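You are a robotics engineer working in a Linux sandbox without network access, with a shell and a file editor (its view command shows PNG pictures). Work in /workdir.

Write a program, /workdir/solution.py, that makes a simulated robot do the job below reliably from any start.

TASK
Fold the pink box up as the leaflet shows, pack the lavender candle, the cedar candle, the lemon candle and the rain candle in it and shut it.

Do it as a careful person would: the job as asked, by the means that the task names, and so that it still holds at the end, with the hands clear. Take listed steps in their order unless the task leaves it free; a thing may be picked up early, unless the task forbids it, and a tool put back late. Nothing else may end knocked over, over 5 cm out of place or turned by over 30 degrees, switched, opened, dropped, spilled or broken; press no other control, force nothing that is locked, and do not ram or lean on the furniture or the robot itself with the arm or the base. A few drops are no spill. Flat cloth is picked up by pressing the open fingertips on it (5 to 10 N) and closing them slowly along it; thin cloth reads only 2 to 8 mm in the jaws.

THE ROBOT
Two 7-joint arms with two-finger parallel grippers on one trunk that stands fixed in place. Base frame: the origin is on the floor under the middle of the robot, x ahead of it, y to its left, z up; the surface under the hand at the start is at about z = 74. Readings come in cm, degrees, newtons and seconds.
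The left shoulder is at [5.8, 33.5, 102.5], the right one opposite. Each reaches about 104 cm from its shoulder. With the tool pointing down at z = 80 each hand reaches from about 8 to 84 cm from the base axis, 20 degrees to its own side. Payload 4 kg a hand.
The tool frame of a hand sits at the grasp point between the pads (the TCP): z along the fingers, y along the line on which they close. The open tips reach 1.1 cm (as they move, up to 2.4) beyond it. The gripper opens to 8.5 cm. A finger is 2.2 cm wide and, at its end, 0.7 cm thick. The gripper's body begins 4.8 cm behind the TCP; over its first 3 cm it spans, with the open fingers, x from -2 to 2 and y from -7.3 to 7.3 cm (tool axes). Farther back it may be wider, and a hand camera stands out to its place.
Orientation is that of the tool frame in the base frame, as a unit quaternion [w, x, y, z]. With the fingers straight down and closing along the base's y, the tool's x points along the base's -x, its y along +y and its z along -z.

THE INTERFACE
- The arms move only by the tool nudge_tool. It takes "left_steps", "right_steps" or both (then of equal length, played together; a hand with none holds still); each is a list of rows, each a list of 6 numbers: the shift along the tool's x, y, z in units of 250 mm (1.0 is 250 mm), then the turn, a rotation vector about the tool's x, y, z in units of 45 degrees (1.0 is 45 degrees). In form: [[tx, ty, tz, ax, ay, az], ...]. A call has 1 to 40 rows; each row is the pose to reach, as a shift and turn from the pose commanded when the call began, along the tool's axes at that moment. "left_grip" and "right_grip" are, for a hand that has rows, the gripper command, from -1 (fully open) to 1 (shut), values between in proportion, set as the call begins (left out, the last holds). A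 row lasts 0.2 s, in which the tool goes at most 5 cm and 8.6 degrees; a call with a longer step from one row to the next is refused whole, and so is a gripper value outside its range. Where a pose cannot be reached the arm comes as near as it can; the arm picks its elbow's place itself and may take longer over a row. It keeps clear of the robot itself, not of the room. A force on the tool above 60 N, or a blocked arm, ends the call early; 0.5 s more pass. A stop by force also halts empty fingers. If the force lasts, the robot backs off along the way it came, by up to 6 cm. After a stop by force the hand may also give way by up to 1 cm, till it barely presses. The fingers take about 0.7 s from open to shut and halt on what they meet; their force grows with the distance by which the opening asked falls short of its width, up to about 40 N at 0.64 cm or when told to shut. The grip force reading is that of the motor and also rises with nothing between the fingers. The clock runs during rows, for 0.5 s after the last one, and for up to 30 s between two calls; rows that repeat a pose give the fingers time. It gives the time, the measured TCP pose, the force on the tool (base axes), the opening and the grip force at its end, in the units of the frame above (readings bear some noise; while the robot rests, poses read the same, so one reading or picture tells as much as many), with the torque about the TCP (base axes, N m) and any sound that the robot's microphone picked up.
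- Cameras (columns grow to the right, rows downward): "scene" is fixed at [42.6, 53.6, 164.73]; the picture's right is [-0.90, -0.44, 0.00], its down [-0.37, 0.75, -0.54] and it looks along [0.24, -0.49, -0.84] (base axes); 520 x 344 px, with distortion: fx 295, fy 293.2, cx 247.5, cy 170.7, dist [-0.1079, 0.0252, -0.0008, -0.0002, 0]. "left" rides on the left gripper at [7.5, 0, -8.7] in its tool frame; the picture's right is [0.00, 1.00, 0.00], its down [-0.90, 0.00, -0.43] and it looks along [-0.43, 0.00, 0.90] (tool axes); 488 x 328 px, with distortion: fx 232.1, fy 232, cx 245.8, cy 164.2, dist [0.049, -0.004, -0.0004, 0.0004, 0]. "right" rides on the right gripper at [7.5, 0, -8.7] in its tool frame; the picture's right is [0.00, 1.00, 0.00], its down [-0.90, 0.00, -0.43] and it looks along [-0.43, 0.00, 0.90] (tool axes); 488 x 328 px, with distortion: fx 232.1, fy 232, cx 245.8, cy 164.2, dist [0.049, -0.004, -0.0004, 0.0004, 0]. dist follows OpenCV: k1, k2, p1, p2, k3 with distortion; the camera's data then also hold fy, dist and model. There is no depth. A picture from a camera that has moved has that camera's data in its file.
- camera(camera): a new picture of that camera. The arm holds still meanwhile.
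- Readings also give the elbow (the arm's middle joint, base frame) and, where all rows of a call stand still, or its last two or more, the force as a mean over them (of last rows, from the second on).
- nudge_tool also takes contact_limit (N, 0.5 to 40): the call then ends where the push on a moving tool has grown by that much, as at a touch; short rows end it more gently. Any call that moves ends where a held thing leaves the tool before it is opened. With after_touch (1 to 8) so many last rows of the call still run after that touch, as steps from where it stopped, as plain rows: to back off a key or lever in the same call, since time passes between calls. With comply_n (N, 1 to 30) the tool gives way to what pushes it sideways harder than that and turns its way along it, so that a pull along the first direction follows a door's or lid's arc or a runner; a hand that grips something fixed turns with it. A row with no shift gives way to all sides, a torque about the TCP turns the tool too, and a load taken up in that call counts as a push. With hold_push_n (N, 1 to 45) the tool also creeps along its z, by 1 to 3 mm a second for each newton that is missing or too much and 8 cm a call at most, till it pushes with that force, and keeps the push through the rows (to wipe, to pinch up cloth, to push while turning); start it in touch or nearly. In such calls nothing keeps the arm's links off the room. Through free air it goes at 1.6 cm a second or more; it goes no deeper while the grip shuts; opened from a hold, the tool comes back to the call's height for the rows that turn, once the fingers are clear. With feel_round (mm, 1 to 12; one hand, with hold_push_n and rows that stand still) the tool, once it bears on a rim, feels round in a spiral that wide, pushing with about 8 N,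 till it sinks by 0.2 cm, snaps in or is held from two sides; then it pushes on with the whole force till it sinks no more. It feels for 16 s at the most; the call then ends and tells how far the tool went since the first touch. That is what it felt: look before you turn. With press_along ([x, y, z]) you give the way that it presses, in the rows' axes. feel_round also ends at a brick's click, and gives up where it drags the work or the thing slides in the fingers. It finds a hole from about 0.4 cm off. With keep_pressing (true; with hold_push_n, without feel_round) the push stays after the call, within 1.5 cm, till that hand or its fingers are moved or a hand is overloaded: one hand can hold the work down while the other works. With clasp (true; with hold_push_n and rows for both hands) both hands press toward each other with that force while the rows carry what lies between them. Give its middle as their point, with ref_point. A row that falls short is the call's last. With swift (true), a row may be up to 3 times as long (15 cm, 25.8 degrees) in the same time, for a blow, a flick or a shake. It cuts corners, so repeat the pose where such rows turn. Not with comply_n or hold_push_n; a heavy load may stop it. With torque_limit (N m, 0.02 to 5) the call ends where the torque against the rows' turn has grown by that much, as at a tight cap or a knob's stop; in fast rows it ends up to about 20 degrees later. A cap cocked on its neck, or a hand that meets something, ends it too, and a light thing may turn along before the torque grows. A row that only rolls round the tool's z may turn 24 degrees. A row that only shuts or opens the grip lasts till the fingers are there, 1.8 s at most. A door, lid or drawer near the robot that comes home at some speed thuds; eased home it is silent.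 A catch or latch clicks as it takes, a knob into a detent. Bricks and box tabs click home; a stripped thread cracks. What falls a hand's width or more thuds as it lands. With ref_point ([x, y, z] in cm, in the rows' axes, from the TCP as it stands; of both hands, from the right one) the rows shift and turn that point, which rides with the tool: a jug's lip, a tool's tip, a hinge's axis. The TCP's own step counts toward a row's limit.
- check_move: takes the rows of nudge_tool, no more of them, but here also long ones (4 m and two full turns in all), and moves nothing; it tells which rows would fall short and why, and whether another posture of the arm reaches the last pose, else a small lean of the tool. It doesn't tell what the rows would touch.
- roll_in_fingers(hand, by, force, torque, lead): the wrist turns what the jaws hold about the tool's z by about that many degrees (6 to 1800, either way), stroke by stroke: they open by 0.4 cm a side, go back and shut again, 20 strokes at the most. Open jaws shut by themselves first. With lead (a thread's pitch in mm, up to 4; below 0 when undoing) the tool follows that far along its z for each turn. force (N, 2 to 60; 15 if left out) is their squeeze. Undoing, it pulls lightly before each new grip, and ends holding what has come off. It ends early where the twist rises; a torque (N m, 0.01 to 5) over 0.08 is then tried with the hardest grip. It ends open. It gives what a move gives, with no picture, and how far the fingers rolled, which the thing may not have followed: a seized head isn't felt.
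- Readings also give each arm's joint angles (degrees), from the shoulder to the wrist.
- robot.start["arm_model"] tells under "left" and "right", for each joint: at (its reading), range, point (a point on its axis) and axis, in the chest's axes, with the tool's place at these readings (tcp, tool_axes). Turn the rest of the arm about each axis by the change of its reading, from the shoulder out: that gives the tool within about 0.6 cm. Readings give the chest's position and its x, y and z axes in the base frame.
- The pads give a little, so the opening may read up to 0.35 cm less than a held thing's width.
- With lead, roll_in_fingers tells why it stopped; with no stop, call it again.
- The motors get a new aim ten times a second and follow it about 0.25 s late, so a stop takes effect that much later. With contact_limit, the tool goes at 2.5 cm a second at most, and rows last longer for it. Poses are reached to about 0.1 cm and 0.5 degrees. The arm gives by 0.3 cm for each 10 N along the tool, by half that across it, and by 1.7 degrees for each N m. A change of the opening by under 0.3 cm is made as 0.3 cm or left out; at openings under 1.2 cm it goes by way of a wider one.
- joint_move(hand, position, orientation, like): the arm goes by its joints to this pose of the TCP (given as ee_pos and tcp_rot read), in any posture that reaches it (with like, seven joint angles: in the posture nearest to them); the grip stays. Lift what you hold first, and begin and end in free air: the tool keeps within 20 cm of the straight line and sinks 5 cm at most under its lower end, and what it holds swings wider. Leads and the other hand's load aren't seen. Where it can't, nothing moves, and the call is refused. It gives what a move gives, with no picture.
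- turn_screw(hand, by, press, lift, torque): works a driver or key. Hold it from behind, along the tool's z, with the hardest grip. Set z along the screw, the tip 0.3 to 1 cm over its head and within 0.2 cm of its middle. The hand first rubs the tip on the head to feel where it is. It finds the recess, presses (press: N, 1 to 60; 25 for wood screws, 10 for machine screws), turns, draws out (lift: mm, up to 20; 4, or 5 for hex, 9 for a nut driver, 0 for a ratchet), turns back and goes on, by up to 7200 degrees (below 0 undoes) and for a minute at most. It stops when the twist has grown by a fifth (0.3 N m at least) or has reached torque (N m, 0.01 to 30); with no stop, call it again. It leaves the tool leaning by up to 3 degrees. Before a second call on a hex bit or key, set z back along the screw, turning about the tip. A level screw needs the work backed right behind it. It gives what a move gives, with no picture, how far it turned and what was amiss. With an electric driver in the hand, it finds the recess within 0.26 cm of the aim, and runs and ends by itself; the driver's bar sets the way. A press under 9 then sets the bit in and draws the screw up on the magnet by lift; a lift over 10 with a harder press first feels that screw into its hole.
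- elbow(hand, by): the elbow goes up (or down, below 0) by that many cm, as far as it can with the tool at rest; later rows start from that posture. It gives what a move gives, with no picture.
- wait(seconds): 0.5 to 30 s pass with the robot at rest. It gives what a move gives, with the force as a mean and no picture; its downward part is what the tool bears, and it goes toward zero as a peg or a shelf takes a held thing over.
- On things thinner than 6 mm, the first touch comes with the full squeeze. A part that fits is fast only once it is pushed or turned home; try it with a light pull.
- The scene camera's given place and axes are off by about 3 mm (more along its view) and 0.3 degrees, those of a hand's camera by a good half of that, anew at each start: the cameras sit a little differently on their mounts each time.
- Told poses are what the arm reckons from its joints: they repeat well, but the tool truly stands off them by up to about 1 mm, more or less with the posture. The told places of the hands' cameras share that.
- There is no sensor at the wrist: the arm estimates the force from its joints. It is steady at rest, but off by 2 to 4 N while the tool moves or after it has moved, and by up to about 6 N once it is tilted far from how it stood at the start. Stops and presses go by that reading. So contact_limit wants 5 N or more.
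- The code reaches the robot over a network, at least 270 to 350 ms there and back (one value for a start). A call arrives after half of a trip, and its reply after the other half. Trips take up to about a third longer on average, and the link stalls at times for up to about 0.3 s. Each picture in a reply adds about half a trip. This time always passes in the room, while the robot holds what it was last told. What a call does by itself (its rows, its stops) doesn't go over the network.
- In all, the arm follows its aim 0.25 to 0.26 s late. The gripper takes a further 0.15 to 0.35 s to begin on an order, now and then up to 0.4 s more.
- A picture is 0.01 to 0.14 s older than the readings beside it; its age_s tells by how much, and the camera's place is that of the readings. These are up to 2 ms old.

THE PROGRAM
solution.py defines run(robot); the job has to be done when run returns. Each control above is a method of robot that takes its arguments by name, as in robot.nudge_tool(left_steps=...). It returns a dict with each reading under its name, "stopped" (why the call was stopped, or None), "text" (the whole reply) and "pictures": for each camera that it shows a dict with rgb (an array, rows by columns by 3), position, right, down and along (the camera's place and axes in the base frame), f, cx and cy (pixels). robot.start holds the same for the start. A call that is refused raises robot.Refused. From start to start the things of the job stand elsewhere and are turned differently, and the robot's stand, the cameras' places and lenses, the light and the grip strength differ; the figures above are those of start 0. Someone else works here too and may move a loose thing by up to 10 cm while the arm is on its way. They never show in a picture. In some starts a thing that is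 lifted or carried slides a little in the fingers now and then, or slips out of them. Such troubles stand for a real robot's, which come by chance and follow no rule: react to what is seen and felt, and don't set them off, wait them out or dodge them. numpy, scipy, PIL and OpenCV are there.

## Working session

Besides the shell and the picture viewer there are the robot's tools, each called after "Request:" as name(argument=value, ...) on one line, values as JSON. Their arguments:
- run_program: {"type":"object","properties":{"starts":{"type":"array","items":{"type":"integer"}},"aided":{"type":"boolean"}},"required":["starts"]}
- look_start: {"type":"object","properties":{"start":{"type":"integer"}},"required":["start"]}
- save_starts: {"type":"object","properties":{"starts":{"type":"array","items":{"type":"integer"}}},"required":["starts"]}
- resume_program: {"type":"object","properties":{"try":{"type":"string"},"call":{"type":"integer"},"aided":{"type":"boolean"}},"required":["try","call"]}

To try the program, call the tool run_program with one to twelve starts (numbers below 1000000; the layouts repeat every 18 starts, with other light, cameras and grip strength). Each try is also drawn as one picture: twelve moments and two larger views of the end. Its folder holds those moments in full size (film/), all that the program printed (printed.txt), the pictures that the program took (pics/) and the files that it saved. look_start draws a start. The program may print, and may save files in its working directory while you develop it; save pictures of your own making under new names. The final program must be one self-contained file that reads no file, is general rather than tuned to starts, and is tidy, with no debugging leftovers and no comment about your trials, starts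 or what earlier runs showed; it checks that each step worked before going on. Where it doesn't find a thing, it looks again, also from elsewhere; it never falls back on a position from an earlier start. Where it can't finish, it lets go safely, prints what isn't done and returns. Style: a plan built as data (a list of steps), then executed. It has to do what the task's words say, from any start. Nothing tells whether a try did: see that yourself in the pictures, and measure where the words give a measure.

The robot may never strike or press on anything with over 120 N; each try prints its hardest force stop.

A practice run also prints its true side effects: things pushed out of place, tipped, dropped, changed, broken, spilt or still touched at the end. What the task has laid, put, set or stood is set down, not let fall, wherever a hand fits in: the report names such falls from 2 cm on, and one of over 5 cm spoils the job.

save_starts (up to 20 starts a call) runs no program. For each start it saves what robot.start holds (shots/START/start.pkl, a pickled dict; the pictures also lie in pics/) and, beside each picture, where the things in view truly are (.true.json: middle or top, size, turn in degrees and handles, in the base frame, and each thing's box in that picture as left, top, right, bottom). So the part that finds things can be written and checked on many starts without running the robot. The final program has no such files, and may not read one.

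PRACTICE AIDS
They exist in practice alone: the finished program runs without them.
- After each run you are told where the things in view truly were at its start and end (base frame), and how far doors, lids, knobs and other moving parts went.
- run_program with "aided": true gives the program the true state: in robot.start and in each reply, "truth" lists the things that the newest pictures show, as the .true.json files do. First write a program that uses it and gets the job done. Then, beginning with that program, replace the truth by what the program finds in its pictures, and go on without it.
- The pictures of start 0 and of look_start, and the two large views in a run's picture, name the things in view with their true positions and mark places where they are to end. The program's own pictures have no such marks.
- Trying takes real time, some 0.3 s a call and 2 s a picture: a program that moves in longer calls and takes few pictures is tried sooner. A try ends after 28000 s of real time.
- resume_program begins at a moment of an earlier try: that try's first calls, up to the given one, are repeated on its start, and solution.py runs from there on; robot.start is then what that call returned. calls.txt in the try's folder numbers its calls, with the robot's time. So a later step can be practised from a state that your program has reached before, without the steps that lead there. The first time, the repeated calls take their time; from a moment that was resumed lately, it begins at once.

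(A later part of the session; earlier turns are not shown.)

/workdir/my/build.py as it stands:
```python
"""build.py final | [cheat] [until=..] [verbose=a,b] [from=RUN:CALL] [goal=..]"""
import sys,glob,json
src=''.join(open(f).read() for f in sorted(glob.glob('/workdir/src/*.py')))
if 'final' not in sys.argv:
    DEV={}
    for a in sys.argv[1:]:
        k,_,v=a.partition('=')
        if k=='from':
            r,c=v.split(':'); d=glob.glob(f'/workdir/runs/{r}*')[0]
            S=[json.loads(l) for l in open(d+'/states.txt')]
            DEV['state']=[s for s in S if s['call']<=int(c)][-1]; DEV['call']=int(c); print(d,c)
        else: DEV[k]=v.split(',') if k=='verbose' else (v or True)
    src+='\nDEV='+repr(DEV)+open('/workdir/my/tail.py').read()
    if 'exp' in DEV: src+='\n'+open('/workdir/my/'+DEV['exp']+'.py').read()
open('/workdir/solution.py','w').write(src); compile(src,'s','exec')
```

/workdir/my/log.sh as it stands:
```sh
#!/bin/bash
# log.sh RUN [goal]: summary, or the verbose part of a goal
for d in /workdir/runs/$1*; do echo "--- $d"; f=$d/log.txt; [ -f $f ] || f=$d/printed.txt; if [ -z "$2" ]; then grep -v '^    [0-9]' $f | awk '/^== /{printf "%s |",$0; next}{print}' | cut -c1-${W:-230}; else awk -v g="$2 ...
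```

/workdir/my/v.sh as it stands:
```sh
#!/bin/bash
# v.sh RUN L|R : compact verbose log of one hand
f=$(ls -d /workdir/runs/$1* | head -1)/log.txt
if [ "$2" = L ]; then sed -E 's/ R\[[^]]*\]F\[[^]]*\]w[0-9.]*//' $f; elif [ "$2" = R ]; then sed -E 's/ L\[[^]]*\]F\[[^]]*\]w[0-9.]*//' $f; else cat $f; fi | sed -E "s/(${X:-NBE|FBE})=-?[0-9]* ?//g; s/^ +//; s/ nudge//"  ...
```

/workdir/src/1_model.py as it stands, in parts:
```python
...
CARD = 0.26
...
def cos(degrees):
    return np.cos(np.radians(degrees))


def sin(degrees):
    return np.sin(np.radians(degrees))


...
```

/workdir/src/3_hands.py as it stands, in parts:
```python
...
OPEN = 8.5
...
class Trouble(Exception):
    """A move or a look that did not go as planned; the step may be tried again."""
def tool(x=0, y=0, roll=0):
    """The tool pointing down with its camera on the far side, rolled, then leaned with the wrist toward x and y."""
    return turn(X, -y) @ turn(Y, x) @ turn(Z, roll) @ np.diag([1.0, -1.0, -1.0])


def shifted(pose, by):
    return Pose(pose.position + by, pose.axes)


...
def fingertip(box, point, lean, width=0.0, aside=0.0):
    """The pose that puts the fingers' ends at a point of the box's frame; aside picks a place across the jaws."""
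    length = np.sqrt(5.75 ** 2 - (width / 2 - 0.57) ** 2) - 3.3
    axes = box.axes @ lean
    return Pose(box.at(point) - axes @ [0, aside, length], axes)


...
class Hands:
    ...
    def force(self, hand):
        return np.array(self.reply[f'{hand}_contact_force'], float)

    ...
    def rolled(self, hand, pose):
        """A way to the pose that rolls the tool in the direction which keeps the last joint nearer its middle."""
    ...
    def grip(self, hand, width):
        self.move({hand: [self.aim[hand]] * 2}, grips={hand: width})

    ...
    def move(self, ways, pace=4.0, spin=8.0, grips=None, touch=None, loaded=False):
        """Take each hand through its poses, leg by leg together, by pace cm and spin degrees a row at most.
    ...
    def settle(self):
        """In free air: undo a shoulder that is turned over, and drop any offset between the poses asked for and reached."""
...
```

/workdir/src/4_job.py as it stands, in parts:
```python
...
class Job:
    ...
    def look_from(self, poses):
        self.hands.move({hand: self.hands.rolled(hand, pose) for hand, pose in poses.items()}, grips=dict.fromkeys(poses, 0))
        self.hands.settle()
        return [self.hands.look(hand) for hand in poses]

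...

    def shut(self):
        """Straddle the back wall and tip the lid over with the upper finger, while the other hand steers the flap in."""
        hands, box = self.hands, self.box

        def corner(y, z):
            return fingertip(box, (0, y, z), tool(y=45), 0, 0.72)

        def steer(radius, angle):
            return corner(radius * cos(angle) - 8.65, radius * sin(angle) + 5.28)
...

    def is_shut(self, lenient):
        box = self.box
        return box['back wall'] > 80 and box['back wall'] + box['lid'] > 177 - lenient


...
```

```bash
cd /workdir && W=300 bash my/log.sh 044 | grep -E '^---|inner wall|roll|tabs|FW=90|heard|WT=9[0-9]/[0-9]* IW.*' | grep -vE 'wing|drag|flap|back wall|push|pack' | sed -E 's/look x1 //; s/cpu[0-9.]* //; s/\([-0-9. ]*\) in [0-9./]* err\([^)]*\)//; s/>> [0-9]* nudge_tool//; s/stopped in row.*tool.\]//' | cut -c1-130 | grep -v '^ *#.*\(NG\|FG\|BW\)' | head -70
```

```text
--- /workdir/runs/044_start0
== 130 crease the inner wall |  #150 t326 r0.93 E50 F10/19  WT=51/53 IW=21/17 
== 165 roll the front wall over the ears |    ['
  #185 t398 r0.93 E33 F6/19  FW=90/90 WT=75/78 IW=102/101 NS=90/89 NFE=85/90 FS=89/89 FFE=86/90 
== 185 press the tabs home |    ['heard: click, click']
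  #191 t409 r0.94 E14 F25/2  WT=91/87 IW=91/93 NFE=86/90 
--- /workdir/runs/044_start10
== 135 crease the inner wall |  #154 t331 r0.91 E51 F6/14  WT=51/56 IW=20/14 
== 169 roll the front wall over the ears |    ['
    ['heard: click, click']
  #191 t404 r0.92 E31 F5/18  FW=90/90 WT=75/81 IW=102/98 NS=90/89 NFE=84/90 FS=91/90 
--- /workdir/runs/044_start12
== 132 crease the inner wall |  #153 t333 r0.94 E52 F6/15  WT=50/55 IW=21/14 
== 168 roll the front wall over the ears |  #187 t399 r0.94 E33 F8/16  FW=90/90 WT=75/80 IW=102/99 NS=89/89 FS=90/90 FFE=83/90 
== 187 press the tabs home |    ['heard: click, click']
  #193 t409 r0.94 E15 F23/2  WT=91/89 IW=91/90 FFE=82/90 
--- /workdir/runs/044_start13
== 130 crease the inner wall |  #150 t336 r0.93 E55 F7/17  WT=50/55 IW=21/15 
== 164 roll the front wall over the ears |  #183 t402 r0.93 E35 F7/19  FW=90/90 WT=76/78 IW=104/101 NS=90/89 FS=89/89 FFE=85/90 
== 183 press the tabs home |    ['heard: click, click']
  #189 t412 r0.93 E16 F26/1  WT=90/86 IW=90/93 FFE=84/90 
--- /workdir/runs/044_start4
== 148 crease the inner wall |  #167 t356 r0.90 E52 F7/17  WT=50/53 IW=21/16 
== 181 roll the front wall over the ears |  #200 t422 r0.90 E34 F5/15  FW=90/90 WT=75/78 IW=102/101 NS=90/89 NFE=82/90 FS=89/89 
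== 200 press the tabs home |    ['heard: click, click']
  #206 t432 r0.91 E15 F22/2  WT=90/85 IW=87/94 NFE=79/90 
== 334 shut the lid |  #351 t763 r0.96 E49 F4/5  WT=92/85 IW=90/94 BW=87/88 LID=96/91 FLAP=96/88 NFE=80/90 lav~0.6 ced~0.5 lem~0.5
--- /workdir/runs/044_start5
== 136 crease the inner wall |  #156 t342 r0.94 E53 F6/17  WT=50/55 IW=20/15 
== 170 roll the front wall over the ears |    ['
  #191 t413 r0.94 E36 F5/18  FW=90/90 WT=75/80 IW=102/99 NS=90/89 FS=89/89 FFE=85/90 
== 191 press the tabs home |    ['heard: click, click']
  #197 t423 r0.94 E16 F19/1  WT=90/85 IW=87/94 FFE=84/90 
  #313 t693 r0.92 E39 F2/4  WT=90/85 IW=88/94 FFE=81/90 
== 326 shut the lid |  #343 t764 r0.98 E49 F5/5  WT=90/85 IW=88/94 BW=88/88 LID=93/91 FLAP=105/88 FFE=79/90 
--- /workdir/runs/044_start7
== 164 crease the inner wall |  #183 t404 r0.91 E50 F5/13  WT=49/55 IW=22/16 
== 198 roll the front wall over the ears |    ['
== 223 press the tabs home |    ['heard: click, click']
  #229 t497 r0.89 E14 F21/4  WT=90/90 IW=90/90 NFE=83/90 FFE=80/90 
--- /workdir/runs/044_start8
== 152 crease the inner wall |  #171 t368 r0.89 E50 F6/15  WT=51/53 IW=20/17 
== 185 roll the front wall over the ears |    ['
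== 207 press the tabs home |    ['heard: click, click']
  #213 t450 r0.91 E16 F21/3  WT=90/83 IW=87/96 NFE=86/90 
== 344 shut the lid |  #361 t792 r0.97 E49 F4/3  WT=90/83 IW=87/96 BW=87/88 LID=93/92 FLAP=96/88 NS=94/89 NFE=85/90 FS=93/89 FFE=7
```

```bash
cd /workdir && python3 - <<'E'
p='src/4_job.py'; s=open(p).read()
old=s[s.index("    def shut(self):"):s.index("    def is_shut")]
new='''    def straddle(self, wall, lean, back=0.0):
        """The right hand's pose with the lower of its open fingers behind the back wall and the upper behind the lid."""
        along, face = Z * sin(wall) - Y * cos(wall), Y * sin(wall) + Z * cos(wall)
        point = np.array([0, -8.65 - back, CARD / 2]) + 3.95 * along - CARD / 2 * face
        return fingertip(self.box, point, tool(y=-lean), OPEN, OPEN / 2)

    def corner(self, y, z):
        """The left hand's pose with the lower corner of its shut fingers at this place on the box's middle plane."""
        return fingertip(self.box, (0, y, z), tool(y=45), 0, 0.72)

    def shut(self):
        """Back the front wall with one hand, slip the other under the lid and tip that over."""
        hands, box = self.hands, self.box
        behind = [fingertip(box, (0, -38, 22), tool(y=-40)), fingertip(box, (0, -35, 10), tool(y=-70)), self.straddle(45, 70, 22)]
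        hands.move({'left': [self.corner(13, 12)], 'right': behind[:1]})
        hands.move({'left': [self.corner(11, 4.4)], 'right': behind[1:]})
        hands.move({'left': [self.corner(8.6, 4.4)]}, pace=0.7)
        try:
            self.tip_lid_over()
        except Trouble:
            hands.move({'left': [self.corner(24, 16)]}, pace=1.5)
            hands.move({'right': [self.straddle(45, 70, 10), self.straddle(45, 70, 22)]}, pace=1, spin=3)
            raise
        off = shifted(hands.aim['right'], box.axes @ (0, -1, 0.5))
        hands.move({'right': [off, shifted(off, box.axes @ (0, -1, 8))]}, pace=0.7)

    def tip_lid_over(self):
        """Stand the back wall up and turn the lid down with the upper finger, while the other hand steers the flap in."""
        hands, corner, straddle = self.hands, self.corner, self.straddle

        def steer(radius, angle):
            return corner(radius * cos(angle) - 8.65, radius * sin(angle) + 5.28)

        for back, width in ((15.5, 0), (0, OPEN)):
            hands.grip('right', width)
            if hands.move({'right': [straddle(45, 70, back)]}, pace=0.5, touch=15):
                raise Trouble('the lid does not give way')
        hands.move({'right': [straddle(70, 70), straddle(88, 62), straddle(90, 50), straddle(90, 38)]}, pace=0.7, spin=3)
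        hands.move({'left': [corner(12, 4.4), steer(22, 15), steer(20.5, 24)]}, pace=1.5)
        hands.move({'left': [steer(18.5, 24), steer(17, 22.5), steer(15.3, 20)]}, pace=0.6)
        hands.move({'left': [steer(15.3, 14), steer(15.3, 8)], 'right': [straddle(90, 31), straddle(90, 25)]}, pace=0.4, spin=1.6)
        hands.move({'left': [steer(15.5, 5.5), steer(16.1, 5.5)], 'right': [straddle(90, 21), straddle(90, 18)]}, pace=0.2, spin=1)
        hands.move({'left': [corner(10.5, 7), corner(12, 12)]}, pace=1)
        if hands.force('right')[2] > 9:
            raise Trouble('the lid is caught on the way down')
        hands.move({'right': [straddle(90, 9)]}, spin=1.5)

'''
s=s.replace(old,new)
s=s.replace("""        self.hands.move({hand: self.hands.rolled(hand, pose) for hand, pose in poses.items()}, grips=dict.fromkeys(poses, 0))
        self.hands.settle()
""","""        self.hands.move({hand: self.hands.rolled(hand, pose) for hand, pose in poses.items()})
        for hand in poses:
            if self.hands.width(hand) > 0.5:
                self.hands.grip(hand, 0)
        self.hands.settle()
""")
open(p,'w').write(s)
E
python3 my/build.py from=044_start0:320 verbose=shut
```

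```text
/workdir/runs/044_start0 320
```

Request:
resume_program(try="044_start0", call=320, aided=true)

```text
start 0: the program ran to its end; ended at 764 s after 23 calls; force stops 0; side effects: none; picture: runs/046_start0/film.png
truly, at the start (base frame, cm): pink box middle [66.9, 6.4, 74.1], turned -179.0 degrees; lavender candle middle [66.6, 41.9, 75.7], turned 0.0 degrees; pink box inside top [66.9, 6.3, 74.3], turned -179.0 degrees; cedar candle middle [58.1, 38.6, 75.7], turned -152.0 degrees; lemon candle middle [62.7, -34.8, 75.7], turned -153.0 degrees; rain candle middle [74.3, -32.1, 75.7], turned 71.0 degrees; pink box right lid wing middle [57.5, -15.9, 74.1], turned to 0.0 degrees (shut 90.0, open 0.0); pink box right front ear middle [56.1, 17.6, 74.1], turned to -0.0 degrees (shut 90.0, open 0.0); pink box right back ear middle [56.3, -4.8, 74.1], turned to 0.0 degrees (shut 90.0, open 0.0); pink box lid middle [67.2, -15.5, 74.1], turned to 0.0 degrees (shut 90.0, open 0.0); pink box lid flap middle [67.3, -25.7, 74.1], turned to 0.0 degrees (shut 90.0, open 0.0); pink box inner wall middle [66.7, 23.4, 74.1], turned to -0.0 degrees (shut 90.0, open 0.0); pink box back wall middle [67.0, -4.8, 74.1], turned to -0.0 degrees (shut 90.0, open 0.0); pink box wall top middle [66.8, 20.6, 74.1], turned to -0.0 degrees (shut 90.0, open 0.0); pink box front wall middle [66.8, 17.7, 74.1], turned to -0.0 degrees (shut 90.0, open 0.0); pink box right side middle [56.2, 6.3, 74.1], turned to -0.0 degrees (shut 90.0, open 0.0)
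truly, at the end (base frame, cm): pink box middle [58.9, 1.2, 74.1], turned 179.0 degrees; pink box wall top middle [59.0, 9.6, 79.3], turned to 86.6 degrees (shut 90.0, open 0.0); pink box lid flap middle [59.0, 8.8, 77.4], turned to 89.5 degrees (shut 90.0, open 0.0); pink box lid middle [58.9, 0.6, 79.4], turned to 90.3 degrees (shut 90.0, open 0.0); pink box inner wall middle [59.0, 9.2, 76.8], turned to 92.5 degrees (shut 90.0, open 0.0); pink box front wall middle [59.0, 9.9, 76.7], turned to 89.4 degrees (shut 90.0, open 0.0); pink box left lid wing middle [66.6, 0.9, 77.4], turned to 90.5 degrees (shut 90.0, open 0.0); pink box left side middle [67.1, 1.1, 76.7], turned to 89.1 degrees (shut 90.0, open 0.0); pink box back wall middle [58.9, -7.5, 76.7], turned to 88.7 degrees (shut 90.0, open 0.0); pink box right lid wing middle [51.2, 1.0, 77.4], turned to 88.0 degrees (shut 90.0, open 0.0); pink box left back ear middle [64.2, -7.2, 76.7], turned to 89.5 degrees (shut 90.0, open 0.0); pink box right side middle [50.8, 1.3, 76.7], turned to 89.5 degrees (shut 90.0, open 0.0); leaflet middle [95.1, -6.4, 87.3], turned -90.0 degrees
truly, parts that move: pink box right lid wing turns from 90 (shut) to 0 (open) degrees: 0 at the start, 0 to 88 on the way, 88 at the end; pink box right front ear turns from 90 (shut) to 0 (open) degrees: -0 at the start, -0 to 89.6 on the way, 89.6 at the end; pink box right back ear turns from 90 (shut) to 0 (open) degrees: 0 at the start, 0 to 90.1 on the way, 89.5 at the end; pink box lid turns from 90 (shut) to 0 (open) degrees: 0 at the start, -1.9 to 90.3 on the way, 90.3 at the end; pink box lid flap turns from 90 (shut) to 0 (open) degrees: 0 at the start, 0 to 107.6 on the way, 89.5 at the end; pink box inner wall turns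 from 90 (shut) to 0 (open) degrees: -0 at the start, -0 to 92.6 on the way, 92.5 at the end; pink box back wall turns from 90 (shut) to 0 (open) degrees: -0 at the start, -0 to 90.5 on the way, 88.7 at the end; pink box wall top turns from 90 (shut) to 0 (open) degrees: -0 at the start, -0 to 86.6 on the way, 86.6 at the end
The box is folded, packed and shut. 343 763.0
```

```bash
cd /workdir && X='FFE|NFE|IW|WT|FW|NBE|FBE|NS|FS' W=200 my/v.sh 046
```

```text
== 322 shut the lid
323 L[0.9 13.9 15.1]F[-2.2 2.7 -1.6]w0.0 R[-0.7 -35.6 23.7]F[-0.1 -0.8 0.8]w0.0 E49 (59.0 1.1 -0.3) LID=-2 FLAP=55 NG=88 
324 elbow L[1.0 13.8 15.1]F[-1.3 2.3 -1.7]w0.0 R[-0.7 -35.6 23.7]F[0.0 -0.7 1.0]w0.0 E36 (59.0 1.1 -0.3) LID=-2 FLAP=55 NG=88 
325 L[0.2 15.3 13.2]F[-1.4 3.9 -2.0]w0.0 R[-0.2 -39.4 23.8]F[-0.7 0.3 0.4]w0.0 E40 (59.0 1.1 -0.3) LID=-2 FLAP=55 NG=88 
326 L[0.1 13.3 5.6]F[-1.7 3.8 -1.6]w0.0 R[-0.1 -33.0 7.2]F[-1.3 -1.4 1.9]w0.0 E40 (59.0 1.1 -0.3) FG=90 LID=-2 FLAP=55 NG=88 
327 L[0.2 10.9 5.6]F[-2.0 4.8 -2.4]w0.0 R[0.0 -33.0 7.2]F[-1.0 -1.5 1.7]w0.0 E39 (58.9 1.0 -0.4) FG=90 LID=-2 FLAP=55 
328 L[0.2 10.9 5.6]F[-2.0 4.7 -2.4]w0.0 R[0.0 -33.0 7.2]F[-0.9 -1.3 1.7]w0.0 E39 (58.9 1.0 -0.4) FG=90 LID=-2 FLAP=55 
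329 L[0.1 10.9 5.6]F[-2.1 4.8 -2.4]w0.0 R[0.0 -26.5 7.2]F[-0.1 -2.1 0.9]w0.0 E39 (59.0 1.1 -0.3) FG=90 FLAP=55 NG=88 
330 L[0.1 10.9 5.6]F[-2.0 4.8 -2.4]w0.0 R[-0.0 -26.5 7.2]F[-0.8 -0.9 0.1]w8.5 E39 (59.0 1.1 -0.3) FG=90 FLAP=55 NG=88 
331 L[0.1 10.9 5.6]F[-2.0 4.9 -2.3]w0.0 R[0.2 -11.0 7.2]F[-1.8 -2.8 1.7]w8.5 E39 (58.9 1.1 -0.5) BW=90 FG=90 LID=5 
332 L[0.2 10.9 5.6]F[-1.7 6.2 -2.7]w0.0 R[0.2 -6.0 7.7]F[-1.5 -2.7 2.0]w8.5 E39 (58.9 1.1 -0.5) BW=90 LID=58 FLAP=55 
333 L[0.1 12.2 14.8]F[-1.9 4.4 -2.2]w0.0 R[0.2 -6.1 7.6]F[-1.1 -2.4 1.9]w8.5 E39 (58.9 1.2 -0.7) BW=90 FG=90 LID=58 FLAP=55 NG=88 
334 L[0.1 8.0 11.8]F[-0.6 7.2 1.2]w0.0 R[0.2 -6.2 7.6]F[-0.1 -3.6 1.8]w8.5 E37 (58.9 1.2 -0.7) BW=87 FG=90 LID=64 FLAP=106 NG=88 
335 L[0.1 8.8 8.6]F[-2.1 5.7 -0.6]w0.0 R[0.3 -5.5 7.0]F[-0.6 -3.6 2.6]w8.6 E38 (58.9 1.2 -0.7) BW=87 LID=75 FLAP=108 
336 L[0.1 9.6 8.0]F[-1.2 4.8 -3.3]w0.0 R[0.3 -5.1 6.7]F[-1.0 -2.7 2.9]w8.6 E38 (58.9 1.2 -0.7) BW=89 LID=79 FLAP=95 
337 L[0.1 14.2 13.2]F[-1.7 3.2 -3.1]w0.0 R[0.3 -5.1 6.5]F[-0.1 -1.3 1.0]w8.5 E40 (58.9 1.2 -0.7) BW=89 FG=90 LID=80 FLAP=95 NG=88 
338 L[0.1 14.2 13.2]F[-1.5 3.2 -3.0]w0.0 R[0.2 -4.8 5.9]F[-0.6 -1.8 1.8]w8.5 E40 (58.9 1.2 -0.5) BW=89 FG=90 LID=90 FLAP=90 NG=88 
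339 L[0.1 14.2 13.2]F[-1.5 3.1 -2.9]w0.0 R[0.1 -6.8 14.4]F[-1.6 0.9 -1.7]w8.5 E40 (58.9 1.2 -0.5) BW=89 LID=90 FLAP=90 
340 L[4.1 7.9 22.9]F[-0.2 1.4 0.2]w0.0 R[-2.8 -20.1 23.0]F[-2.0 0.6 -1.6]w8.5 E23 (58.9 1.2 -0.5) BW=89 FG=90 LID=90 FLAP=90 
341 L[4.1 8.0 23.0]F[-0.2 1.6 -0.4]w0.0 R[-2.8 -20.1 23.0]F[-2.3 0.8 -2.4]w0.0 E23 (58.9 1.2 -0.5) BW=89 FG=90 LID=90 FLAP=90 
#343 t763 look x1 r0.96 cpu2.9 E49 F7/4 (59.1 1.3 -0.6) in 10.6/10.1 err(0.13 0.06 -0.1) /87 BW=88/89 LID=93/90 FLAP=90/90 /90 /90 /90 
The box is folded, packed and shut. 343 763.0
```

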